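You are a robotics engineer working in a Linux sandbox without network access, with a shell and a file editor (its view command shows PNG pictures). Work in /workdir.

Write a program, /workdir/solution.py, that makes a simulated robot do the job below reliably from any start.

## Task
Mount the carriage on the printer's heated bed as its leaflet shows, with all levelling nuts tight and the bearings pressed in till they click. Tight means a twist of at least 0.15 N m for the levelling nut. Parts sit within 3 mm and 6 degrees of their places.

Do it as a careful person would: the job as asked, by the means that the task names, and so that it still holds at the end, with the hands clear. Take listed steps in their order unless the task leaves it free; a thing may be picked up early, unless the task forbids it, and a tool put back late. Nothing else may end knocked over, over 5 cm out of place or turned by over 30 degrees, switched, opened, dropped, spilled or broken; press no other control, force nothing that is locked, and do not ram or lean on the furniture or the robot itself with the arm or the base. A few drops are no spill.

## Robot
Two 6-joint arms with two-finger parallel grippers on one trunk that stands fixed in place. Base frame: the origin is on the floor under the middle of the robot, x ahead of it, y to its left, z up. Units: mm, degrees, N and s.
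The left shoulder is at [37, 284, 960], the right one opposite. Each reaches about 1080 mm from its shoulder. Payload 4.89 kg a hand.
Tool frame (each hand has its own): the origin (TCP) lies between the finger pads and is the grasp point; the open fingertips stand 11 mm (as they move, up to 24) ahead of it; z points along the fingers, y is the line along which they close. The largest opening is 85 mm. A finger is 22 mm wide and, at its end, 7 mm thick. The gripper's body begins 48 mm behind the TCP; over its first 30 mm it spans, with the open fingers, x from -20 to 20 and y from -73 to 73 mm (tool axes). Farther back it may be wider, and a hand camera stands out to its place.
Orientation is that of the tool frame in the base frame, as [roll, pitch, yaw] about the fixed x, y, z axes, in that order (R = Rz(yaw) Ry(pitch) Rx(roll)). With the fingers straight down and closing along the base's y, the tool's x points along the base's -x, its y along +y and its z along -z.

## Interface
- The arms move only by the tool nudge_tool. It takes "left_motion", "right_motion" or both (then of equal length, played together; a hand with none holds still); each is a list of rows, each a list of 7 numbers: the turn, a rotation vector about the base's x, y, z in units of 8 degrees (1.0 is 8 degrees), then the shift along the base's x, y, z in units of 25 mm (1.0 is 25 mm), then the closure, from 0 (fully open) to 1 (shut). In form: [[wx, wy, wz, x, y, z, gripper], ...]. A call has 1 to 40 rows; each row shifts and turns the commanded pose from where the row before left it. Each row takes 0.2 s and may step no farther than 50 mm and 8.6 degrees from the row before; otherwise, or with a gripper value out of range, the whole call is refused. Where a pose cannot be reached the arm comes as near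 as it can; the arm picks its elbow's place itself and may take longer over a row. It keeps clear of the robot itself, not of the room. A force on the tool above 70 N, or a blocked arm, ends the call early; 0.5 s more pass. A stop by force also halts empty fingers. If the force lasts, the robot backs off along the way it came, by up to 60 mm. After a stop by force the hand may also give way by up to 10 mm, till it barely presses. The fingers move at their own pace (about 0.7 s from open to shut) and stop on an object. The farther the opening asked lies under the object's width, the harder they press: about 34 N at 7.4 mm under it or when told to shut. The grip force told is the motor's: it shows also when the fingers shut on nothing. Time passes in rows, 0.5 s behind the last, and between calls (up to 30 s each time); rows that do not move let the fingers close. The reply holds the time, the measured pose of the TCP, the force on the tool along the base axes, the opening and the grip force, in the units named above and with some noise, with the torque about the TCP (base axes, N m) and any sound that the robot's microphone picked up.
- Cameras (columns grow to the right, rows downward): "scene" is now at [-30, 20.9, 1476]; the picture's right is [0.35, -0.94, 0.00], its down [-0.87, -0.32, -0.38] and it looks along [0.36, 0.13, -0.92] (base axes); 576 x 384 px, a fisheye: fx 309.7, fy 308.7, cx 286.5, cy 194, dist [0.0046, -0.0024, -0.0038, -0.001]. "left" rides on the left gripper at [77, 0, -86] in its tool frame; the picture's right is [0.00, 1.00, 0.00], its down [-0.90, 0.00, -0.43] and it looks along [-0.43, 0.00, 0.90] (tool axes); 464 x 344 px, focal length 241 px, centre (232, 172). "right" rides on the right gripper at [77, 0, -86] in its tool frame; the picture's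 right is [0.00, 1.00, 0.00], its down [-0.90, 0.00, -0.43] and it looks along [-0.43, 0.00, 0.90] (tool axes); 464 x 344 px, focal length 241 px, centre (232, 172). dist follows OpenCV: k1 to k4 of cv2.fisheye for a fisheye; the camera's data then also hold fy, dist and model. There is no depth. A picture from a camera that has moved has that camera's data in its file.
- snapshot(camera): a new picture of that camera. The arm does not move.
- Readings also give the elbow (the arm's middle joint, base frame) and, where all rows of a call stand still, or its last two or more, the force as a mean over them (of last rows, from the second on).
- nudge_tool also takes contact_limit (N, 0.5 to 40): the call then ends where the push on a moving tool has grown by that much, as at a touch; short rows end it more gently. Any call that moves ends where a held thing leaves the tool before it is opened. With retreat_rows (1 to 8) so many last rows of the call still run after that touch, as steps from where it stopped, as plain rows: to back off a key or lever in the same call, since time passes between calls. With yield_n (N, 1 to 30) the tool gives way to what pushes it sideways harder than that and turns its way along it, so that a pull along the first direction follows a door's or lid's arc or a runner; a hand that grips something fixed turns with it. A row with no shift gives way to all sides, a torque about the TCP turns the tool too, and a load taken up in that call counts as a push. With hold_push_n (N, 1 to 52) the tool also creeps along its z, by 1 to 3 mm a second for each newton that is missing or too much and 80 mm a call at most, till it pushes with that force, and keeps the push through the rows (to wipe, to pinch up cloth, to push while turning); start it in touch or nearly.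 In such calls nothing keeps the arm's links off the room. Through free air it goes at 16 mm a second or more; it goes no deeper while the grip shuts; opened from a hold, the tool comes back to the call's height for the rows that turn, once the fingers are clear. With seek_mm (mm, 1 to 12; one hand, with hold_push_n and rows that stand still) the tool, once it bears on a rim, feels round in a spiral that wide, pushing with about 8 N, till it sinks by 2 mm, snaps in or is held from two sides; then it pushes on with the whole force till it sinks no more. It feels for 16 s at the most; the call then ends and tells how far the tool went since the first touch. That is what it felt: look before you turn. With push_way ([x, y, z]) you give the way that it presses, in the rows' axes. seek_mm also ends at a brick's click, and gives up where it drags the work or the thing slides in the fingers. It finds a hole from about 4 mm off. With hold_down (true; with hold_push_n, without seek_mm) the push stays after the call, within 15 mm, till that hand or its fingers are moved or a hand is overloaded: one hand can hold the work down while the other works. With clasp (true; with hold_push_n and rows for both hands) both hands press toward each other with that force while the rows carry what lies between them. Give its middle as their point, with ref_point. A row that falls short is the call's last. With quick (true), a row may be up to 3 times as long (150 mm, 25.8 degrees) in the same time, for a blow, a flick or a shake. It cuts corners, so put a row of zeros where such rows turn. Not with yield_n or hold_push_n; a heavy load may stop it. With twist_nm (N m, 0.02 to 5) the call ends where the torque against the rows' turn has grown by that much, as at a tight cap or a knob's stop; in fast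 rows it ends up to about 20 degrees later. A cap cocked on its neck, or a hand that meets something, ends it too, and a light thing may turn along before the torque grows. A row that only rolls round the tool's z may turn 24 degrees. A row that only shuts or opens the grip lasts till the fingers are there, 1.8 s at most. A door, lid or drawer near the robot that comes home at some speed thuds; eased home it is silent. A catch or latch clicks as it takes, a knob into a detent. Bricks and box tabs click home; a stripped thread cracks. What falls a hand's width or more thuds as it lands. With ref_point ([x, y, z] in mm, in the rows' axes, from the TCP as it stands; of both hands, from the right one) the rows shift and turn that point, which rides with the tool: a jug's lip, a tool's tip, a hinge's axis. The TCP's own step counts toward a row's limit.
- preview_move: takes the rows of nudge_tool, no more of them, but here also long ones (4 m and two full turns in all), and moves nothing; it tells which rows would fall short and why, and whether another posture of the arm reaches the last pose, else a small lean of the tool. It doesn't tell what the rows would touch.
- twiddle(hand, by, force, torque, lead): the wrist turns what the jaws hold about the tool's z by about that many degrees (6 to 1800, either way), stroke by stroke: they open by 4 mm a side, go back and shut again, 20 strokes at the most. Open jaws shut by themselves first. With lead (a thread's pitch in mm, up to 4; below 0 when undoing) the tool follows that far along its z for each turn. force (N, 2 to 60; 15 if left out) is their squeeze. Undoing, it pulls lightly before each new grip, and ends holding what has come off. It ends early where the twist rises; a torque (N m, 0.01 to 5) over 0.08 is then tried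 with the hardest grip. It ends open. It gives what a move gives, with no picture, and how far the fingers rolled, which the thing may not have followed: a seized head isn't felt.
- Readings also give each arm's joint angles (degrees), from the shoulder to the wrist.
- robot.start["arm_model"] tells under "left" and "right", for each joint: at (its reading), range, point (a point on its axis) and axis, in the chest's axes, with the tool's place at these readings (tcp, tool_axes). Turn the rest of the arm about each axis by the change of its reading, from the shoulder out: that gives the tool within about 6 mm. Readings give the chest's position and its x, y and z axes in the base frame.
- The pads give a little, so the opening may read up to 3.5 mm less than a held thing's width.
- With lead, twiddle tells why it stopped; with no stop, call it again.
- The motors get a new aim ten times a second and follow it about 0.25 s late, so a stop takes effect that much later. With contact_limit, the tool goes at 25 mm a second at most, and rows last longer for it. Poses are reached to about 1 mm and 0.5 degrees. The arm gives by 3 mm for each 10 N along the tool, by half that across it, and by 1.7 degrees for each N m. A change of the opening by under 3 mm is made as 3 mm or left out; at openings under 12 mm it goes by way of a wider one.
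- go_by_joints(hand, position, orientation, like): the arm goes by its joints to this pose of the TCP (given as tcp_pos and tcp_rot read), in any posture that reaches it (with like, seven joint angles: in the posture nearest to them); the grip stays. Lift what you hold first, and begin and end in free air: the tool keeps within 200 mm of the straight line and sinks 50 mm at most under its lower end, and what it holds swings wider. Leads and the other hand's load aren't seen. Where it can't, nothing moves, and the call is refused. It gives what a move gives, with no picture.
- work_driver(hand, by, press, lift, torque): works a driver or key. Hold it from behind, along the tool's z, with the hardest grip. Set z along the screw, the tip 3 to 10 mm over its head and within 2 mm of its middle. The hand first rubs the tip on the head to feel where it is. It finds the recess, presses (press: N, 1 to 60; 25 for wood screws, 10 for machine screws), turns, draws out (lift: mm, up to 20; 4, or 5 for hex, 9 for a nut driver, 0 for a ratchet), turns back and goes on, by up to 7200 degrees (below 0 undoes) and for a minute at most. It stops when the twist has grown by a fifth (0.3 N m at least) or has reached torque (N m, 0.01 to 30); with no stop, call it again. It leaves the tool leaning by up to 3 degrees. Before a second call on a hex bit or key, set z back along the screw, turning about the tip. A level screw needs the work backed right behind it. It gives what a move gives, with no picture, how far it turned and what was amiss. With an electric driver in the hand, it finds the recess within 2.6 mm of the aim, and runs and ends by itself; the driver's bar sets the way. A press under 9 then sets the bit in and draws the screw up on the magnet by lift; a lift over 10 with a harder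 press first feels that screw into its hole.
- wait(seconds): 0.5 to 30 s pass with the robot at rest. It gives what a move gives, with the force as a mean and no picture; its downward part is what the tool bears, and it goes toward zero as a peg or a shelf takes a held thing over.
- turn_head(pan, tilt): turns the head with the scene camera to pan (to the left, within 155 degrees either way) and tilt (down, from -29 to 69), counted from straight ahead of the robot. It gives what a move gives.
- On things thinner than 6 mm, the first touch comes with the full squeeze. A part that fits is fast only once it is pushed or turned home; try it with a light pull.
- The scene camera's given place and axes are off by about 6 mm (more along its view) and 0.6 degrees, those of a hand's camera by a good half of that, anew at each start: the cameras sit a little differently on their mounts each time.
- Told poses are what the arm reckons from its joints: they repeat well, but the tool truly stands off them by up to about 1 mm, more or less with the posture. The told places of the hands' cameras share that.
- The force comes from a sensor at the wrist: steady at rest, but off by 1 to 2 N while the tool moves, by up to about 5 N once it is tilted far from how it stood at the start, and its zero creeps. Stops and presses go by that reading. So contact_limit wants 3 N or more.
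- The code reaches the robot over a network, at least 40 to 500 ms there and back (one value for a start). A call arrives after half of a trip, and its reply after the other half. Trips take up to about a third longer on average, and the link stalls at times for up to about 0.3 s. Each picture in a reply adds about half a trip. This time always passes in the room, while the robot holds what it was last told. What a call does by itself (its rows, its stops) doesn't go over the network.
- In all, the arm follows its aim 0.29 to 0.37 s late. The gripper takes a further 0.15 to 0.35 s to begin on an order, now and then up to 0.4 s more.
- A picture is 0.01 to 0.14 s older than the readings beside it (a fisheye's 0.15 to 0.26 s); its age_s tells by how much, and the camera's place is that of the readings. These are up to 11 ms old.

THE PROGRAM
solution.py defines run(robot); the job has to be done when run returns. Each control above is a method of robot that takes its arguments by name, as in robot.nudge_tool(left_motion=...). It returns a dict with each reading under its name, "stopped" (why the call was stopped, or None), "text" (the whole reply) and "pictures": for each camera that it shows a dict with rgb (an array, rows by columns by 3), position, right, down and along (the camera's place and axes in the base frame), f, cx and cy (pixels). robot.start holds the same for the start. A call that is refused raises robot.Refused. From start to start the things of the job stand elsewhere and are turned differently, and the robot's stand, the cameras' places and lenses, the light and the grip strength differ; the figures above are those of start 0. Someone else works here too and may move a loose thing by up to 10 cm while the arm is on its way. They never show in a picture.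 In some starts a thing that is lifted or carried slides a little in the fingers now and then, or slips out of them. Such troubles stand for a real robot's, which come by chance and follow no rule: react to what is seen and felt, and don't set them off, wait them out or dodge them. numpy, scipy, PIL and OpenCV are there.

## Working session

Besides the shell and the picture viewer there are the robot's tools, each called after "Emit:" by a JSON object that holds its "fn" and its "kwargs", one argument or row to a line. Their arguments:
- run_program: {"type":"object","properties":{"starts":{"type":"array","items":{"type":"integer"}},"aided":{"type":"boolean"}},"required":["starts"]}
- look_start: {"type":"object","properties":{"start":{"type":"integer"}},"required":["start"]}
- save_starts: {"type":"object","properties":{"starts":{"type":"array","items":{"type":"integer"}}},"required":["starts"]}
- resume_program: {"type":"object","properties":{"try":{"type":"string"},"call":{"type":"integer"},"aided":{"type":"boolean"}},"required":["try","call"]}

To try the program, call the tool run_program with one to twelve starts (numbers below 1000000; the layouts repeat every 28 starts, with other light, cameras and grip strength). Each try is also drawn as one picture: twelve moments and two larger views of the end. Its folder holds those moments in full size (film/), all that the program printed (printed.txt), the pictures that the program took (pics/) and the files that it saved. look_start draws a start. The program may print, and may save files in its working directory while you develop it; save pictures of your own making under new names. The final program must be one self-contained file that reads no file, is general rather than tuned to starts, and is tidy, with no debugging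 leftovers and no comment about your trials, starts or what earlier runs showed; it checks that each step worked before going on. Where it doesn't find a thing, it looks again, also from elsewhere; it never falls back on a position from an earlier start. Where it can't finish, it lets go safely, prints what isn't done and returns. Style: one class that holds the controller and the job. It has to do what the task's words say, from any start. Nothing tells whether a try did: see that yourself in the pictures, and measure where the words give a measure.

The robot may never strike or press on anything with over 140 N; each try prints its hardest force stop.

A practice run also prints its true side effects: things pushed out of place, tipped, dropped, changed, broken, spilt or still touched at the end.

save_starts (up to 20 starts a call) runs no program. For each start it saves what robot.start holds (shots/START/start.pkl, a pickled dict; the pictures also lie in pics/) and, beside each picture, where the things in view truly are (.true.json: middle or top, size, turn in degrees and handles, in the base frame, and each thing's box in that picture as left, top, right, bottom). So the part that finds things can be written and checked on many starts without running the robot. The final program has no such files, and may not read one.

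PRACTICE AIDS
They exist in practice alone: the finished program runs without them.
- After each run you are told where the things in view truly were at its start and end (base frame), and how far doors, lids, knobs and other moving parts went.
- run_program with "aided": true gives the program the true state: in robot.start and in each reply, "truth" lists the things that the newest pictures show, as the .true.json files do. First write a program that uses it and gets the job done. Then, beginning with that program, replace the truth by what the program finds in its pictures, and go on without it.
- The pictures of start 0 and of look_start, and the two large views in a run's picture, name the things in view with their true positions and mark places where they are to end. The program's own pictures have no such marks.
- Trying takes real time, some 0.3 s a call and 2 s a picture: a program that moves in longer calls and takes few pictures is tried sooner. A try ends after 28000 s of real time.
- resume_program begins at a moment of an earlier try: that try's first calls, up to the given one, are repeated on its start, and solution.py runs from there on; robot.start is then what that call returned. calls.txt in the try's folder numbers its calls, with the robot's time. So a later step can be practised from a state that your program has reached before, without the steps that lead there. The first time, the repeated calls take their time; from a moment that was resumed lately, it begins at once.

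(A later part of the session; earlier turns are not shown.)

```bash
cd /workdir; cat src/c_vision.py src/d_parts.py
```

```text
    # ------------------------------------------------------------------ pictures

    def look(self, hand):
        self.reading = self.robot.wait(seconds=0.5)
        picture = self.robot.snapshot(camera=hand)["pictures"][hand]
        return self.make_view(hand, picture, self.tool(hand), self.width(hand))

    def make_view(self, hand, picture, tool, opening):
        """A picture with its colour channels, the tool's pose and a mask of what the fingers hide."""
        rgb = cv2.GaussianBlur(picture["rgb"].astype(np.float32), (0, 0), 0.6)
        red, green, blue = cv2.split(rgb)
        view = SimpleNamespace(
            hand=hand, tool=tool, f=picture["f"], centre=np.array([picture["cx"], picture["cy"]]) - 0.5, rgb=rgb,
            grey=rgb.mean(2), red=red - green, blue=blue - red, steel=80 * np.log(rgb.min(2) + 10),
            clear=np.ones(rgb.shape[:2], np.uint8))
        half, tip = opening / 2, fingertip(opening)
        for sign in (1, -1):
            for low, high in (((-13, half - 2, -25), (13, half + 10, tip + 2)),
                              ((-15, half + 4, -60), (15, half + 20, tip - 24)),
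                              ((-20, half - 6, -60), (18, half + 36, tip - 46))):
                self.hide(view, carry(view.tool, box(low, high) * (1, sign, 1)))
        self.hide(view, carry(view.tool, box((-22, -60, -70), (20, 60, -50))))
        return view

    @staticmethod
    def told_camera(picture):
        camera = pose(picture["position"])
        axes = np.array([picture["right"], picture["down"], picture["along"]], float).T
        camera[:3, :3] = Rotation.from_matrix(axes).as_matrix()
        return camera

    def camera(self, view):
        return view.tool @ self.mount[view.hand]

    def project(self, view, points):
        local = carry(np.linalg.inv(self.camera(view)), points)
        return view.centre + view.f * local[..., :2] / np.maximum(local[..., 2:], 1.0)

    def cast(self, view, pixel, height):
        """Where the ray through a pixel meets a level plane."""
        camera = self.camera(view)
        ray = camera[:3, :3] @ [*((pixel - view.centre) / view.f), 1.0]
        return camera[:3, 3] + ray * (height - camera[2, 3]) / min(ray[2], -0.05)

    def hide(self, view, points):
        hull = cv2.convexHull(np.round(self.project(view, points)).astype(np.int32))
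        cv2.fillConvexPoly(view.clear, hull, 0)

    def without(self, view, things):
        """A copy of a view with these things, pairs of a kind and a pose, masked."""
        view = SimpleNamespace(**{**vars(view), "clear": view.clear.copy()})
        for kind, thing in things:
            for low, high in KINDS[kind].boxes:
                self.hide(view, carry(thing, box(low, high)))
        return view

    @staticmethod
    def sample(image, pixels, outside=0.0):
        grid = pixels.astype(np.float32).reshape(len(pixels), -1, 2)
        values = cv2.remap(image, grid, None, cv2.INTER_LINEAR, borderValue=(outside,) * 3)
        return values.reshape(pixels.shape[:-1] + image.shape[2:])

    def from_above(self, views, feature, height):
        """A feature of the pictures laid onto the map, and where the map is seen at all."""
        points = np.dstack([GRID, np.full(GRID.shape[:2], height)])
        total, weights = 0.0, 0.0
        for view in views:
            pixels = self.project(view, points)
            distance = np.linalg.norm(points - self.camera(view)[:3, 3], axis=2)
            weight = self.sample(view.clear, pixels) * (300 / distance) ** 4 * (distance < 900)
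            total = total + weight * self.sample(feature(view).astype(np.float32), pixels)
            weights = weights + weight
        return (total / np.maximum(weights, 1e-9)).astype(np.float32), weights > 0

    # ------------------------------------------------------------------ fitting outlines to edges

    def trace(self, view, samples):
        """An outline's pixels, and its normals toward the brighter side."""
        pixels = self.project(view, samples)
        way = pixels[:, 1] - pixels[:, 0]
        return pixels[:, 0], way[:, ::-1] * (1, -1) / np.maximum(np.linalg.norm(way, axis=1, keepdims=True), 1e-9)

    def find_edges(self, view, samples, channel, reach, masked):
        """For each sample of an outline: its normal in the picture, the edge's place on it, its weight."""
        pixels, normal = self.trace(view, samples)
        offsets = np.arange(-reach - 1, reach + 1.1, 0.5)
        line = pixels[:, None] + offsets[:, None] * normal[:, None]
        clear = view.clear if masked else np.ones_like(view.clear)
        seen = self.sample(clear, line[:, [0, len(offsets) // 2, -1]]).all(1)
        profile = self.sample(getattr(view, channel), line)
        slope = profile[:, 2:] - profile[:, :-2]
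        best = 1 + np.argmax(slope[:, 1:-1] * (1 - 0.4 * (offsets[2:-2] / reach) ** 2), 1)
        before, peak, after = (slope[np.arange(len(best)), best + k] for k in (-1, 0, 1))
        shift = offsets[best + 1] + np.clip(0.25 * (after - before) / np.maximum(2 * peak - before - after, 1e-6), -0.5, 0.5)
        weight = seen * np.clip((peak - 3) / 6, 0, 1)
        return normal, (normal * pixels).sum(1) + shift, weight, seen

    def fit(self, views, outline, spread, channel="grey", reaches=(8, 4, 2, 2), masked=True):
        """Finds the numbers, near zero by `spread`, at which outline(numbers, view) lies on edges.

        Returns them with the share of the visible samples that lie on an edge and the count of those.
        """
        spread = np.array(spread, float)
        numbers = np.zeros(len(spread))
        for reach in reaches:
            found = [self.find_edges(view, outline(numbers, view), channel, reach, masked) for view in views]
            normal, place, weight, seen = (np.concatenate(column) for column in zip(*found))

            def miss(values):
                pixels = [self.project(view, outline(values, view)[:, 0]) for view in views]
                return (normal * np.concatenate(pixels)).sum(1) - place

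            residual = miss(numbers)
            slopes = np.stack([(miss(numbers + step) - residual) / 0.01 for step in 0.01 * np.eye(len(spread))], 1)
            change = np.zeros(len(spread))
            for scale in np.geomspace(reach, reach / 4, 6):
                trust = weight / (1 + ((residual + slopes @ change) / scale) ** 2) ** 2
                change = -np.linalg.solve((slopes.T * trust) @ slopes + np.diag(spread ** -2),
                                          (slopes.T * trust) @ residual + numbers / spread ** 2)
            numbers = numbers + change
        hits = ((abs(residual + slopes @ change) < 1.0) * weight).sum()
        return numbers, hits / max(seen.sum(), 1), hits

    def fit_pose(self, views, edge, guess, spread, **options):
        """Fits a thing's pose; `spread` is for x, y, z, yaw and the two leans, with 0 for what is known."""
        position, yaw, lean = split(guess)
        free = np.flatnonzero(spread)

        def moved(numbers):
            change = np.zeros(6)
            change[free] = numbers
            return pose(position + change[:3], yaw + change[3], lean + change[4:])

        numbers, share, hits = self.fit(views, lambda numbers, view: edge(moved(numbers), view),
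                                        np.array(spread)[free], **options)
        return moved(numbers), share, hits

    def bed_edge(self, bed, view):
        """The edge of the bed's dark face inside its bright rim, and the sides of its screws."""
        eye = carry(np.linalg.inv(bed), self.camera(view)[:3, 3])
        rim = self.rim[view.hand] + BLOOM * np.linalg.norm(BED_EDGE - eye, axis=2, keepdims=True) / view.f
        screws = [cylinder_edge(screw + 18 * UP, UP, 2.5, 28.0, eye, arc=0) for screw in SCREWS]
        return carry(bed, np.concatenate([BED_EDGE * (1 - rim / (BED_HALF + UP)), *screws]))

    def plate_edge(self, carriage, view):
        """The silhouette of the carriage's plate: the lower edge of each wall that faces the camera."""
        eye = carry(np.linalg.inv(carriage), self.camera(view)[:3, 3])
        facing = np.cross(PLATE_EDGE[:, 1] - PLATE_EDGE[:, 0], eye - PLATE_EDGE[:, 0])[:, None, 2:] < 0
        return carry(carriage, np.concatenate([PLATE_EDGE - PLATE_THICKNESS * facing * UP, PLATE_HOLES]))

    def part_edge(self, kind):
        """A part's silhouette; a bearing's with the dark seal at the end that faces the camera."""
        shape = KINDS[kind]

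        def edge(part, view):
            eye = self.camera(view)[:3, 3]
            axis = part[:3, 1 if kind == "bearing" else 2]
            outline = cylinder_edge(part[:3, 3], axis, shape.radius, shape.length, eye)
            if kind != "bearing":
                return outline
            end = 1 if (eye - part[:3, 3]) @ axis > 0 else -1
            seal = circle_edge(UP * shape.length / 2, SEAL_RADIUS, 24)[:, ::-1]
            return np.concatenate([outline[:18], outline[30:], carry(part @ pose(lean=(-90 * end, 0)), seal)])

        return edge

    # ------------------------------------------------------------------ finding the bed and the carriage

    @staticmethod
    def match(layers, size):
        """The best places of a symmetric pattern on the map; layers are pairs of a map and a stencil."""
        local = np.stack(np.mgrid[-size:size + 1:2 * CELL, -size:size + 1:2 * CELL], -1)
        maps = [cv2.GaussianBlur(layer, (0, 0), 1.0)[::2, ::2] for layer, _ in layers]
        found = []
        for yaw in range(0, 180, 4):
            x, y = abs(local @ pose(yaw=yaw)[:2, :2]).transpose(2, 0, 1)
            score = sum(cv2.filter2D(layer, -1, stencil(x, y).astype(np.float32), borderType=cv2.BORDER_CONSTANT)
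                        for layer, (_, stencil) in zip(maps, layers))
            i, j = np.unravel_index(score.argmax(), score.shape)
            found.append((score[i, j], GRID[2 * i, 2 * j], yaw))
        best = []
        for _, place, yaw in sorted(found, key=lambda entry: -entry[0]):
            if all(gap(place, other) > 30 or abs(wrap(yaw - turn, 180)) > 20 for other, turn in best):
                best.append((place, yaw))
        return best[:4]

    @staticmethod
    def contrast(inside, outside):
        return inside / inside.sum() - (outside & ~inside) / (outside & ~inside).sum()

    @staticmethod
    def shade(view):
        """Brightness against the picture's usual one, with coloured things left out."""
        plain = view.rgb.max(2) < 1.5 * view.rgb.min(2) + 5
        usual = np.median(view.grey[plain & (view.clear > 0)])
        return np.clip(np.log((view.grey + 1) / usual), -0.6, 0.6) * plain

    def search_bed(self, views):
        height = self.table + BED_THICKNESS
        shade, _ = self.from_above(views, self.shade, height)
        places = self.match([(-shade, lambda x, y: self.contrast((x < 100) & (y < 90), (x < 120) & (y < 110)))], 164)
        fits = [self.fit_pose([view], self.bed_edge, pose([*place, height], yaw), (20, 20, 10, 5, 0, 0))
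                for place, yaw in places for view in views]
        fits = [found for found in fits if found[1] > 0.65 and found[2] > 70]
        return max(fits, key=lambda found: found[1] * found[2])[0] if fits else None

    def search_carriage(self, views, height):
        def green(view):
            return view.rgb[..., 1] > 1.25 * view.rgb[..., [0, 2]].max(2) + 4

        def plate(x, y):
            inside = (x < 91) & (y < 76) & ((x > 69) | ((y < 44) & ((y > 20) | (x < 15))))
            return self.contrast(inside, (x < 103) & (y < 88))

        def clips(x, y):
            return 2 * self.contrast((x > 12) & (x < 42) & (y > 20) & (y < 44) | (x < 14) & (y < 7), (x < 70) & (y < 70))

        layers = [(self.from_above(views, self.shade, height)[0], plate), (self.from_above(views, green, height + 4)[0], clips)]
        fits = [self.fit_pose([view], self.plate_edge, pose([*place, height], yaw), (20, 20, 5, 5, 2, 2))
                for place, yaw in self.match(layers, 140) for view in views]
        fits = [found for found in fits if found[1] > 0.55 and found[2] > 90]
        return max(fits, key=lambda found: found[1] * found[2])[0] if fits else None

    def fit_camera(self, hand, views):
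        """Corrects a camera's place on its hand from views of the bed at different turns of the wrist."""
        position, yaw, _ = split(self.bed)

        def outline(numbers, view):
            correction = pose(numbers[:3])
            correction[:3, :3] = Rotation.from_rotvec(numbers[3:6], degrees=True).as_matrix()
            self.mount[hand] = self.told_mount[hand] @ correction
            self.bed = pose(position + [*numbers[6:8], 0], yaw + numbers[8])
            self.rim[hand] = BED_RIM + numbers[9]
            return self.bed_edge(self.bed, view)

        numbers, share, _ = self.fit(views, outline, (4, 4, 4, 0.5, 0.5, 0.5, 20, 20, 5, 0.3), reaches=(12, 8, 4, 2, 2))
        outline(numbers, views[0])
        return share

    # ------------------------------------------------------------------ the map of the bench

    @staticmethod
    def disc(radius):
        size = 2 * int(round(radius / CELL)) + 1
        return cv2.getStructuringElement(cv2.MORPH_ELLIPSE, (size, size))

    @staticmethod
    def cell(points):
        index = np.round((np.asarray(points)[..., :2] - GRID[0, 0]) / CELL).astype(int)
        return tuple(np.moveaxis(np.clip(index, 0, np.array(GRID.shape[:2]) - 1), -1, 0))

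    @staticmethod
    def footprint(thing, half, margin=0.0):
        return (abs((GRID - thing[:2, 3]) @ thing[:2, :2]) < np.add(half[:2], margin)).all(2)

    @staticmethod
    def depth_in(region):
        return cv2.distanceTransform(region.astype(np.uint8), cv2.DIST_L2, 5) * CELL

    def bench_colours(self, views):
        """Each camera's colour of the bench, taken from all round the bed."""
        ring = carry(self.bed, polygon_edge(CORNERS * (BED_HALF + 22))[:, :1] - BED_THICKNESS * UP)
        colours = {hand: [] for hand in HANDS}
        for view in views:
            pixels = self.project(view, ring)
            colours[view.hand].append(self.sample(view.rgb, pixels)[self.sample(view.clear, pixels) > 0])
        return {hand: np.median(np.concatenate(seen), 0) for hand, seen in colours.items()}

    def bare(self, view):
        """The pixels that show bare bench: smooth, and of its colour."""
        ratio = np.log((cv2.GaussianBlur(view.rgb, (0, 0), 1.0) + 4) / (self.bench_colour[view.hand] + 4))
        light = ratio.mean(2)
        slope = np.hypot(*np.gradient(cv2.GaussianBlur(light, (0, 0), 1.0)))
        return (ratio.max(2) - ratio.min(2) < 0.14) & (light > -0.6) & (light < 0.45) & (slope < 0.035)

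    @staticmethod
    def tape(view):
        red, green, blue = cv2.split(view.rgb)
        return (green > 1.6 * blue + 5) & (red > green) & (red < 1.45 * green)

    def round_the_bed(self, region):
        """What of a region is of one piece with the bed's place."""
        ground = (self.footprint(self.bed, BED_HALF, 14) | region).astype(np.uint8)
        _, labels = cv2.connectedComponents(cv2.erode(ground, self.disc(6)))
        return cv2.dilate((labels == labels[self.cell(self.bed[:3, 3])]).astype(np.uint8), self.disc(6)) > 0

    def map_clutter(self, level):
        """Maps how high the things may stand that are not the job's: narrow ones count as flat."""
        low = np.zeros_like(self.bench)
        for part in self.parts:
            if part.kind == "carriage":
                low |= self.footprint(part.pose, PLATE_HALF, 20) & ~self.bench
            elif not part.doubt:
                self.bench |= gap(GRID, part.pose[:3, 3]) < KINDS[part.kind].width / 2 + 12
        before_bench = ~np.maximum.accumulate(level) & level.any(0)
        unknown = ~(self.bench | level | before_bench | low)
        depth = self.depth_in(unknown)
        tall = unknown & (self.depth_in(depth < 55) < 85)
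        self.clutter = np.maximum(np.minimum(20 + 2 * depth, 270) * tall, 8 * unknown + 14 * low)

    def obstacles(self, but=None):
        """The heights over the bench of all that stands on it."""
        things = self.footprint(self.bed, BED_HALF) * (BED_THICKNESS if self.empty["carriage"] else 42.0)
        discs = [(screw, 8, 40) for screw in carry(self.bed, SCREWS)]
        for part in self.parts:
            if part is not but and part.kind == "carriage":
                things = np.maximum(things, self.footprint(part.pose, PLATE_HALF) * 30)
            elif part is not but:
                discs.append((part.pose[:3, 3], KINDS[part.kind].width / 2 + 1, 18))
        for middle, radius, height in discs:
            things = np.maximum(things, (gap(GRID, middle) < radius) * height)
        return np.maximum(things, self.clutter).astype(np.float32)

    def clash(self, tools, opening, heights):
        """What it costs that the hand comes near or into things at these poses."""
        points = hand_outline(opening) @ np.swapaxes(tools[..., :3, :3], -1, -2) + tools[..., None, :3, 3]
        cost = 0.0
        for margin, weight in ((2, 1.0), (8, 0.2), (16, 0.05)):
            tops = cv2.dilate(heights.astype(np.float32), self.disc(margin))[self.cell(points)] + self.table
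            cost = cost + weight * np.clip(tops - points[..., 2], 0, 25).sum(-1)
        return cost

    # ------------------------------------------------------------------ finding the small parts

    def fit_part(self, views, kind, guess, rise=0.0, reaches=(3, 2, 1.5)):
        spread = (10, 10, rise, 20 * (kind == "bearing"), 0, 0)
        return self.fit_pose(views, self.part_edge(kind), guess, spread, channel=KINDS[kind].channel, reaches=reaches)

    def search_part(self, view, kind, guess, reach):
        """Slides a part's outline over the picture by up to `reach` pixels; gives its best pose and score."""
        shifts = np.stack(np.mgrid[-reach:reach + 1, -reach:reach + 1], -1).reshape(-1, 1, 2)
        found = []
        for turn in range(-90, 90, 6) if kind == "bearing" else [0]:
            part = guess @ pose(yaw=turn)
            pixels, normal = self.trace(view, self.part_edge(kind)(part, view))
            inner, outer = (self.sample(getattr(view, KINDS[kind].channel), pixels + shifts + sign * normal)
                            for sign in (1, -1))
            score = np.tanh((inner - outer) / 15).mean(1)
            part[:3, 3] = self.cast(view, self.project(view, part[:3, 3]) + shifts[score.argmax(), 0], part[2, 3])
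            found.append((part, score.max()))
        return max(found, key=lambda entry: entry[1])

    def coloured_parts(self, views, kind):
        """Patches of a part's colour, size and outline, as poses with doubts; the nearest sightings first."""
        found = []
        for view in views:
            red, green, blue = cv2.split(view.rgb)
            orange = (red > 1.55 * green + 5) & (red > 1.8 * blue)
            mask = orange if kind == "spacer" else (blue > 1.55 * red + 5) & (blue > 1.2 * green)
            mask = cv2.morphologyEx((mask & (view.clear > 0)).astype(np.uint8), cv2.MORPH_CLOSE, np.ones((3, 3)))
            _, _, stats, centres = cv2.connectedComponentsWithStats(mask)
            for area, centre in zip(stats[1:, cv2.CC_STAT_AREA], centres[1:]):
                guess = pose(self.cast(view, centre, self.table + KINDS[kind].lying))
                outline = self.project(view, self.part_edge(kind)(guess, view)[:, 0]).astype(np.float32)
                distance = np.linalg.norm(guess[:3, 3] - self.camera(view)[:3, 3])
                if distance < 700 and 0.45 < area / max(cv2.contourArea(outline), 1.0) < 1.6:
                    part, _, hits = self.fit_part([view], kind, guess, reaches=(4, 3, 2))
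                    if hits > 0.7 * len(outline):
                        found.append((distance, part))
        return [(part, 0.0) for _, part in sorted(found, key=lambda entry: entry[0])]

    def steel_parts(self, views, bare):
        """Bars that are brighter than their four sides and than all round them, as poses with doubts."""
        def shine(view):
            return np.clip(np.log((view.rgb + 4) / (self.bench_colour[view.hand] + 4)).min(2), -0.7, 0.5)

        def mean(image, stencil):
            return cv2.filter2D(image, -1, stencil.astype(np.float32) / stencil.sum())

        height = self.table + KINDS["bearing"].lying
        light, seen = self.from_above(views, shine, height)
        local = np.stack(np.mgrid[-32:33:CELL, -32:33:CELL], -1)
        yaws = np.arange(0, 180, 12)
        bars = []
        for yaw in yaws:
            x, y = (local @ pose(yaw=yaw)[:2, :2]).transpose(2, 0, 1)
            sides = [(abs(x - 10.5 * sign) < 2.2) & (abs(y) < 10) for sign in (1, -1)]
            sides += [(abs(y - 15 * sign) < 2.2) & (abs(x) < 6) for sign in (1, -1)]
            bars.append(mean(light, (abs(x) < 6.2) & (abs(y) < 11.2)) - np.max([mean(light, side) for side in sides], 0))
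        bar = np.max(bars, 0) * cv2.erode(seen.astype(np.uint8), self.disc(16))
        radius = np.linalg.norm(local, axis=2)
        around = cv2.dilate(mean(light, radius < 4), ((radius > 19) & (radius < 25)).astype(np.uint8))
        alone = mean(light, radius < 6) - around
        rank = np.minimum(bar, 0.25) + 2 * np.minimum(alone, 0.1) + 0.3 * mean(bare, (radius > 20) & (radius < 31))
        peaks = np.argwhere((bar > 0.05) & (bar == cv2.dilate(bar, self.disc(16))) & (alone > 0) & (rank > 0.35))
        found = [(pose([*GRID[i, j], height], yaws[np.argmax([layer[i, j] for layer in bars])]),
                  max(0.0, 1000 * (0.54 - rank[i, j]))) for i, j in peaks]
        return sorted(found, key=lambda entry: entry[1])

    def find_things(self, views):
        """Lists the parts that are still to be fitted, and maps the bench."""
        self.parts = []
        if self.empty["carriage"]:
            carriage = self.search_carriage(views, self.table + KINDS["carriage"].lying)
            if carriage is not None:
                self.parts.append(SimpleNamespace(kind="carriage", pose=carriage, doubt=0.0))
        self.bench_colour = self.bench_colours(views)
        bare, _ = self.from_above(views, self.bare, self.table)
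        self.bench = self.round_the_bed(bare > 0.6)
        allowed = (self.depth_in(~self.bench) < 70) & ~self.footprint(self.bed, BED_HALF)
        for part in self.parts:
            allowed &= ~self.footprint(part.pose, PLATE_HALF)
        for kind in ("spacer", "nut", "bearing"):
            for place, doubt in self.steel_parts(views, bare) if kind == "bearing" else self.coloured_parts(views, kind):
                if allowed[self.cell(place[:3, 3])] and all(gap(place[:3, 3], p.pose[:3, 3]) > 15 for p in self.parts):
                    self.parts.append(SimpleNamespace(kind=kind, pose=place, doubt=doubt))
        tape = self.depth_in(self.from_above(views, self.tape, self.table)[0] < 0.5) < 9
        self.map_clutter(self.round_the_bed((bare > 0.6) | tape))
```

```bash
cd /workdir; cat build.py dev.py rv.py mkexp.py; cat x3.py
```

```text
import sys
s=open('src/a_head.py').read()+'class Job:\n'+''.join(open(f'src/{n}.py').read().rstrip('\n')+'\n\n' for n in('b_motion','c_vision','d_parts','e_job'))
s=s.rstrip('\n')+'\n'
if __name__=='__main__':
    if len(sys.argv)>1: s+='\n\n'+open(sys.argv[1]).read()
    open('solution.py','w').write(s); print(len(s.split('\n')),'lines')
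import sys, time, pickle, traceback
np.set_printoptions(precision=1, suppress=True, linewidth=200)
NAMES = {'linear bearing': 'bearing', 'levelling nut': 'nut', 'silicone spacer': 'spacer', 'bed carriage': 'carriage', 'heated bed': 'bed'}
def P(m):
    p, y, l = split(m); return '%s y%.1f l%s' % (p, y, l)
class Dev(Job):
    def __init__(s, robot):
        super().__init__(robot); s.f = open('dev.txt', 'w'); s.T = []; s.V = []; s.t0 = time.time(); s.n = 0; s.seq = []
    def note(s, *a):
        print('%.0f' % s.reading['time'], *a, file=s.f, flush=True)
    def who(s, k=2):
        f = sys._getframe(k); out = []
        while f and len(out) < 3 and f.f_code.co_name != 'work':
            if f.f_code.co_name[0] != '<' and (not out or out[-1] != f.f_code.co_name): out.append(f.f_code.co_name)
            f = f.f_back
        return '<'.join(out)
    def true(s, kind, p):
        c = [t for t in s.T if NAMES.get(t['name']) == kind]
        if not c: return ''
        t = min(c, key=lambda t: gap(t['centre'], p[:3, 3]))
        return 'TRUE d%s z%s y%s t%s' % (p[:2, 3] - t['centre'][:2], t['foot_top_z'], t['yaw'], t['tilt'])
    def play(s, rows, **o):
        try: return super().play(rows, **o)
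        finally:
            r = s.reading
            for h in rows:
                s.note('  .', s.who(), h[0], len(rows[h]), o or '', r[h + '_tcp_pos'], r[h + '_tcp_rot'], 'w', r[h + '_grip_width'], 'F', r[h + '_force'], 'T', r[h + '_wrist_torque'],
                       (r['stopped'] or '')[:110], [x for x in r['text'].split('\n') if 'heard' in x] or '')
    def look(s, hand):
        s.reading = s.robot.wait(seconds=0.5)
        r = s.robot.snapshot(camera=hand); s.T = r.get('truth', []); pic = r['pictures'][hand]
        s.V.append(dict(tag=s.who(), hand=hand, tool=s.tool(hand), w=s.width(hand), f=pic['f'], cx=pic['cx'], cy=pic['cy'], truth=s.T, time=s.reading['time'],
                        mount=dict(s.mount), rim=dict(s.rim), told=s.told_mount, table=s.table, bed=s.bed, held=s.held and dict(vars(s.held)), empty={k: list(v) for k, v in s.empty.items()},
                        parts=[dict(vars(p)) for p in s.parts]))
        s.note('LOOK', len(s.V) - 1, s.who())
        return s.make_view(hand, pic, s.tool(hand), s.width(hand))
    def fit_pose(s, views, edge, guess, spread, **o):
        r = super().fit_pose(views, edge, guess, spread, **o); w = s.who()
        if 'search_' not in w and 'coloured' not in w: s.note('  fit', w, 'from', guess[:3, 3], 'to', P(r[0]), 'share %.2f hits %.0f' % r[1:])
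        return r
    def search_part(s, view, kind, guess, reach):
        r = super().search_part(view, kind, guess, reach); s.note('  search', kind, P(r[0]), '%.2f' % r[1]); return r
    def inspect(s, hand, part, tool):
        super().inspect(hand, part, tool); s.note('INSPECTED', part.kind, P(part.pose), s.true(part.kind, part.pose))
    def locate_bed(s, view):
        super().locate_bed(view); s.note('BED', P(s.bed), s.true('bed', s.bed))
    def fit_camera(s, hand, views):
        r = super().fit_camera(hand, views); s.note('CAL', hand, '%.2f' % r, P(np.linalg.inv(s.told_mount[hand]) @ s.mount[hand]), 'table %.1f' % s.table, s.true('bed', s.bed)); return r
    def find_things(s, views):
        super().find_things(views); s.note('THINGS bed', P(s.bed), *['%s%s%s' % (p.kind[0], p.pose[:2, 3].round().astype(int), '?%.0f' % p.doubt if p.doubt else '') for p in s.parts])
    def take(s, hand, part, final):
        c, n = s.best_grip(hand, part, final); t = part.pose @ GRIPS[part.kind].tool[n]
        s.seq.append('%s%s%s' % (hand[0].upper(), part.kind[0], '' if final else '~%d' % round(np.linalg.norm(split(t @ DOWN)[2]))))
        s.note('TAKE', s.seq[-1], P(part.pose), 'cost %.0f' % c); return super().take(hand, part, final)
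    def settle(s, hand, goal, tolerance, arm=20.0):
        super().settle(hand, goal, tolerance, arm); s.note('SETTLED', goal[:3, 3], 'err', s.tool(hand)[:2, 3] - goal[:2, 3])
    def pull_bed(s, shift):
        s.seq.append('PULL%d,%d' % tuple(shift[:2])); s.note(s.seq[-1]); super().pull_bed(shift)
    def nip_up(s, hand, zero):
        r = super().nip_up(hand, zero); s.note('NIP %.2f zero %.2f' % (r, zero)); s.seq.append('%.2f' % r); return r
    def step(s):
        try: super().step()
        except RuntimeError as e:
            s.note('TROUBLE', e); s.seq.append('!'); s.n += 1
            print('t%.0f' % s.reading['time'], end=' ')
            if s.n > MOST: raise KeyError(str(e))
            raise
def run(robot):
    j = Dev(robot)
    try: j.work()
    except Exception: print(traceback.format_exc(limit=-3)[-600:])
    finally:
        pickle.dump(j.V, open('views.pkl', 'wb')); print(*j.seq, 'sim %.0f real %.0f' % (j.reading['time'], time.time() - j.t0))
MOST = 2
"""helpers: reload the views of a dev run"""
import sys, glob, pickle, os, json
from build import s as src
exec(src)
from PIL import Image
np.set_printoptions(precision=2,suppress=True,linewidth=170)
NAMES = {'linear bearing': 'bearing', 'levelling nut': 'nut', 'silicone spacer': 'spacer', 'bed carriage': 'carriage', 'heated bed': 'bed'}
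class Run:
    def __init__(s, name):
        s.dir=glob.glob(f'runs/*{name}')[-1] if not os.path.isdir(name) else name
        s.V=pickle.load(open(s.dir+'/views.pkl','rb'))
        s.files=[f for f in sorted(glob.glob(s.dir+'/pics/*.png')) if not os.path.basename(f).startswith('000_') and 'scene' not in f]
    def job(s,n):
        v=s.V[n]; j=Job.__new__(Job); j.told_mount=v['told']; j.mount=dict(v['mount']); j.rim=dict(v.get('rim',dict.fromkeys(HANDS,BED_RIM))); j.table=v['table']; j.bed=v['bed']; j.empty=v['empty']
        j.held=v['held'] and SimpleNamespace(**v['held']); j.parts=[SimpleNamespace(**p) for p in v['parts']]
        j.tool=lambda hand: v['tool']; j.width=lambda hand: v['w']
        return j
    def view(s,n,j=None):
        v=s.V[n]; j=j or s.job(n)
        pic=dict(rgb=np.array(Image.open(s.files[n]).convert('RGB')),f=v['f'],cx=v['cx'],cy=v['cy'])
        w=j.make_view(v['hand'],pic,v['tool'],v['w']); w.raw=pic['rgb']; return w
    def recal(s):
        if 'rim' in s.V[0]: return
        j=s.job(12)
        for h in HANDS:
            ns=[n for n in s.tagged('calib') if s.V[n]['hand']==h]
            j.bed=s.V[ns[-1]+1]['bed'].copy(); j.fit_camera(h,[s.view(n,j) for n in ns])
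        for V in s.V: V['mount']=dict(j.mount); V['rim']=dict(j.rim)
    def tagged(s,t): return [n for n,v in enumerate(s.V) if v['tag'].startswith(t)]
def draw(j,v,edges=(),sc=2,crop=None,mask=False,cols=((255,255,0),(0,255,0),(255,0,255),(0,255,255))):
    im=v.raw.astype(np.float32)
    if mask: im[v.clear==0,2]+=50
    x0,y0,x1,y1=crop or (0,0,im.shape[1],im.shape[0])
    im=cv2.resize(np.clip(im[y0:y1,x0:x1],0,255).astype(np.uint8),None,fx=sc,fy=sc,interpolation=cv2.INTER_CUBIC)
    for k,e in enumerate(edges):
        for u in j.project(v,e[:,0] if e.ndim==3 else e):
            cv2.circle(im,tuple(int(a) for a in np.clip((u-(x0,y0)+.5)*sc-.5,-1e4,1e4).round()),1,cols[k%len(cols)],-1)
    return im
def sheet(ims,cols,name='v.png'):
    h=max(i.shape[0] for i in ims); w=max(i.shape[1] for i in ims)
    out=np.zeros((h*((len(ims)+cols-1)//cols),w*cols,3),np.uint8)
    for k,i in enumerate(ims): out[k//cols*h:k//cols*h+i.shape[0],k%cols*w:k%cols*w+i.shape[1]]=i
    Image.fromarray(out).save(name)
"""python3 mkexp.py body.py run:view ... -> solution.py that resumes at those views"""
import sys,subprocess,base64
body=sys.argv[1]; specs=sys.argv[2:]
from rv import *
states={}
for sp in specs:
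    name,n=sp.split(':'); R=Run(name); R.recal(); V=R.V[int(n)]
    L=lambda x: x.tolist() if isinstance(x,np.ndarray) else {k:L(v) for k,v in x.items()} if isinstance(x,dict) else [L(v) for v in x] if isinstance(x,list) else float(x) if isinstance(x,np.floating) else x
    states[V['time']]=L({k:V[k] for k in('hand','rim','mount','told','table','bed','held','empty','parts','w')})
    calls=[l.split() for l in open(R.dir+'/calls.txt')]; sn=[c for c in calls if c[-1]=='snapshot']; print(sp,R.dir,'call',sn[int(n)][0])
dev=open('dev.py').read(); dev=dev[:dev.index('def run(robot)')]
out=src+'\n\n'+dev+'\nMOST=5\nSTATES=%r\n'%states+'''
def restore(robot):
    S=STATES[min(STATES,key=lambda t:abs(t-robot.start['time']))]
    A=lambda d:{k:np.array(v) if isinstance(v,list) else v for k,v in d.items()}
    pic=robot.start['pictures'][S['hand']]; robot.start['pictures']={h:pic for h in HANDS}
    j=Dev(robot); j.mount=A(S['mount']); j.told_mount=A(S['told']); j.rim=S['rim']; j.table=S['table']; j.bed=np.array(S['bed']); j.empty=S['empty']; j.calibrated=True
    j.held=S['held'] and SimpleNamespace(**A(S['held'])); j.parts=[SimpleNamespace(**A(p)) for p in S['parts']]
    j.opening[S['hand']]=j.held.width-8 if j.held else S['w']
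    return j,S['hand']
def run(robot):
    j,hand=restore(robot)
    try: body(j,hand)
    except Exception: print(traceback.format_exc(limit=-3)[-800:])
    finally: pickle.dump(j.V, open('views.pkl', 'wb'))
'''+open(body).read()
open('solution.py','w').write(out)
def body(j,hand):
    kind=j.held.kind; shape=KINDS[kind]; top=j.tool(hand); rng=np.random.default_rng(2)
    index=0 if kind=='carriage' else gap(carry(j.bed,SCREWS),top[:3,3]).argmin()
    turn=pose(yaw=split(np.linalg.inv(j.bed)@top@j.held.grip)[1]); 
    if kind=='carriage': turn=pose(yaw=180*round(split(turn)[1]/180))
    last=None
    for k in range(8):
        goal=j.place(kind,index)@turn@np.linalg.inv(j.held.grip)
        j.rise(hand); j.move(hand,j.raised(hand,goal@pose((55*(kind=='carriage'),0,0)))); v=j.look(hand); b=j.bed; j.locate_bed(v)
        if kind=='carriage': j.check_hold(v)
        print('bed moved',(j.bed-b)[:2,3],'%.1f'%(split(j.bed)[1]-split(b)[1]),'w',j.width(hand),end=' | ')
        a=rng.uniform(0,7); r=[0,1.3,1.6,2,2.5,2.5,3,0][k]+(.7*(kind=='carriage')*(0<k<7)); off=r*np.array([np.cos(a),np.sin(a)])
        goal=j.place(kind,index)@turn@np.linalg.inv(j.held.grip)@pose((*off,0))
        hover=shifted(goal,UP*(shape.entry+4)); errs=[]
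        for i in range(4):
            p=j.path(hand,j.tool(hand),shifted(hover,6*UP),20); q=j.path(hand,p[-1],hover,3)
            j.play({hand:j.rows(hand,np.concatenate([p,q[1:]]))}); errs.append(gap(j.tool(hand)[:3,3],hover[:3,3]))
            j.note('ERR',(j.tool(hand)-hover)[:3,3].round(2).tolist())
        j.feel(hand,goal[2,3]-2); z1=j.height(hand)-goal[2,3]; t=j.reading['time']
        j.note('END',(j.tool(hand)-hover)[:3,3].round(2).tolist())
        if z1>shape.slack: j.play({hand:[j.row(hand)]*5},hold_push_n=8,seek_mm=4)
        print('off',off,np.array(errs),'z %.1f -> %.1f in %.0fs'%(z1,j.height(hand)-goal[2,3],j.reading['time']-t),(j.tool(hand)-goal)[:2,3],j.reading[hand+'_force'],(j.reading['stopped'] or '')[28:70])
```

```bash
cd /workdir; cat t25.py; echo ------; cat t24.py; ls runs | tail -30
```

```text
from att import *
for name in ALL:
    R=Run(name); last=None; out=[]
    for n in R.tagged('put_on'):
        j=R.job(n); h=j.held
        if h.kind not in('spacer','nut') or (last is not None and np.allclose(last,h.grip)): continue
        last=h.grip; v=R.view(n); v.centre=v.centre+.5; e=v.tool@h.grip; sh=KINDS[h.kind]
        def edge(part,view):
            o=j.part_edge(h.kind)(part,view)
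            return np.concatenate([o[3:9],o[21:27],carry(part,circle_edge(UP*sh.length/2,2.6)[:,::-1])])
        s,share,hits=j.fit_pose([v],edge,e,(5,5,0,0,0,0),channel=sh.channel,reaches=(6,3,2),masked=False)
        d=(s-e)[:3,3]@v.tool[:3,:2]; out.append('%s%s %.1f,%.1f(%.2f)'%(v.hand[0],h.kind[0],*d,share))
    print(name[-2:],' '.join(out))
------
from att import *
def model(d):
    xi,xo,yo,ya,yw,xw,r,th=d
    H=[(xi,-ya),(xi,-yo),(xo,-yo),(xo,yo),(xi,yo),(xi,ya)]
    H0=HALF_PLATE
    def pe(c,c0):
        out=[]
        for a,b,a0,b0 in zip(c,np.roll(c,-1,0),c0,np.roll(c0,-1,0)):
            L=np.linalg.norm(b0-a0)
            out+=[(a+t*(b-a),a+(t+.1/L)*(b-a)) for t in np.linspace(3/L,1-3/L,int(L/4))]
        return np.array(out)
    W=lambda xw,yw,xi:flat([(xw,-yw),(xw,yw),(xi,yw),(xi,-yw)])
    E=np.concatenate([pe(np.r_[flat(H),-flat(H)],np.r_[flat(H0),-flat(H0)])]+[pe(s*W(xw,yw,xi),s*W(15,20,69)) for s in(1,-1)])
    return E,np.concatenate([circle_edge(s,r,16)[:,::-1] for s in SCREWS]),th
D0=np.array([69,91,76,44,20,15,3,4.])
def edge(j,c,v,d):
    E,Hh,th=model(d); eye=carry(np.linalg.inv(c),j.camera(v)[:3,3])
    way=E[:,1]-E[:,0]; facing=np.cross(way,eye-E[:,0])[:,2]<0
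    return carry(c,np.concatenate([E-th*facing[:,None,None]*UP,Hh]))
for name in ('019_start61','019_start64','019_start57'):
    R=Run(name); ims=[]
    for n,V in enumerate(R.V):
        inh=V['held'] and V['held']['kind']=='carriage'
        if not(inh or (V['tag'].startswith('confirm') and not V['empty']['carriage']) or (V['held'] and V['held']['kind']=='bearing' and len(V['empty']['bearing'])==4)): continue
        j=R.job(n); v=R.view(n); v.centre=v.centre-.5
        g=v.tool@j.held.grip if inh else j.place('carriage',0)
        if j.held and not inh: v=j.without(v,j.fitted('nut','bearing')+j.in_hand())
        c,sh,h=j.fit_pose([v],lambda c,w:edge(j,c,w,D0),g,(5,5,3,2,1,1),reaches=(14,8,4,2,2))
        p,y,l=split(c)
        x,sh2,h2=j.fit([v],lambda x,w:edge(j,pose(p+x[:3],y+x[3],l+x[4:6]),w,D0+x[6:]),(5,5,3,2,1,1,2,.3,.3,2,2,2,1,1),reaches=(4,3,2,2))
        print(name[-2:],n,V['tag'][:7],(c-g)[:3,3],l,'%.2f %.0f'%(sh,h),D0+x[6:],'%.2f'%sh2)
        ims.append(draw(j,v,[edge(j,c,v,D0)],sc=2))
    if name[-2:]=='61': sheet(ims[:3],2)
013_start48
014_start28
014_start29
014_start33
014_start36
014_start37
014_start46
014_start47
014_start50
014_start51
014_start53
014_start54
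014_start55
015_start8
016_start28
017_start44
018_start28
018_start44
019_start56
019_start57
019_start61
019_start64
019_start72
019_start76
020_start64
021_start64
022_start64
023_start64
024_start64
025_start64
```

```bash
cd /workdir; cat att.py; sed -i 's/v.centre=v.centre+.5; //; s/reaches=(6,3,2)/reaches=(10,6,3,2)/' t25.py; python3 t25.py
```

```text
from rv import *
import re
def attempts(names):
    out=[]
    for name in names:
        R=Run(name); R.recal(); n=None
        for l in open(R.dir+'/dev.txt'):
            m=re.match(r'\d+ LOOK (\d+) put_on',l)
            if m: n=int(m[1])
            if 'feel<put_on' in l and n is not None:
                a=re.findall(r'\[([-\d., ]+)\]',l); p,r=[np.array(eval(x)) for x in a[:2]]
                T=pose(p); T[:3,:3]=Rotation.from_euler('xyz',r,degrees=True).as_matrix()
                k=R.V[n]['held']['kind']
                ok=p[2]<{'spacer':790,'nut':802,'carriage':803,'bearing':798}[k]
                out.append((R,n,k,T,ok)); n=None
    return out
ALL=['019_start%d'%s for s in (56,57,61,64,72,76)]
def scatter(pts,title='',S=400,lim=2.5):
    im=np.full((S,S,3),255,np.uint8); k=S/2/lim; P=lambda p:(int(S/2+k*p[0]),int(S/2-k*p[1]))
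    cv2.circle(im,P((0,0)),int(k),(0,0,0),1); cv2.line(im,P((-lim,0)),P((lim,0)),(200,)*3); cv2.line(im,P((0,-lim)),P((0,lim)),(200,)*3); cv2.rectangle(im,(0,0),(S-1,S-1),(0,0,0))
    for p,ok,t in pts:
        cv2.circle(im,P(p),4,(0,170,0) if ok else (255,0,0),-1); cv2.putText(im,t,(P(p)[0]+4,P(p)[1]),0,.3,(80,)*3)
    cv2.putText(im,title,(5,15),0,.5,(0,0,0)); return im
56 rs -0.7,-1.2(0.43) rs 0.5,-1.3(0.44) ls -1.5,-0.4(0.51) rs -0.8,-0.1(0.52) ls -0.8,0.2(0.53)
57 rs -1.3,0.0(0.45) ls -0.1,-0.1(0.43) rs -0.1,-0.1(0.66) rs -0.4,0.2(0.45)
61 ls -0.6,-0.4(0.36) ls 0.0,-0.0(0.49) rs -0.3,0.7(0.51) ls -0.9,0.5(0.45) rn -0.4,0.1(0.71) rn -0.3,0.5(0.81) rn -2.9,0.3(0.87) rn -0.9,0.4(0.77) rn -0.6,0.0(0.89)
64 ls -0.3,-0.2(0.43) ls 0.1,0.5(0.60) rs -1.3,-0.2(0.44) ls -0.5,0.6(0.51) rn -0.2,-0.4(0.77) rn -0.2,-0.2(0.72) rn -0.8,-0.1(0.79) rn -0.6,-0.1(0.82) rn -0.7,0.2(0.82)
72 ls -0.3,0.5(0.50) rs 0.7,-0.1(0.47) rs 1.2,0.2(0.42) rs 1.5,0.3(0.53)
76 rs 0.4,0.9(0.52) rs -0.7,0.4(0.53) rs -0.1,0.3(0.54)
```

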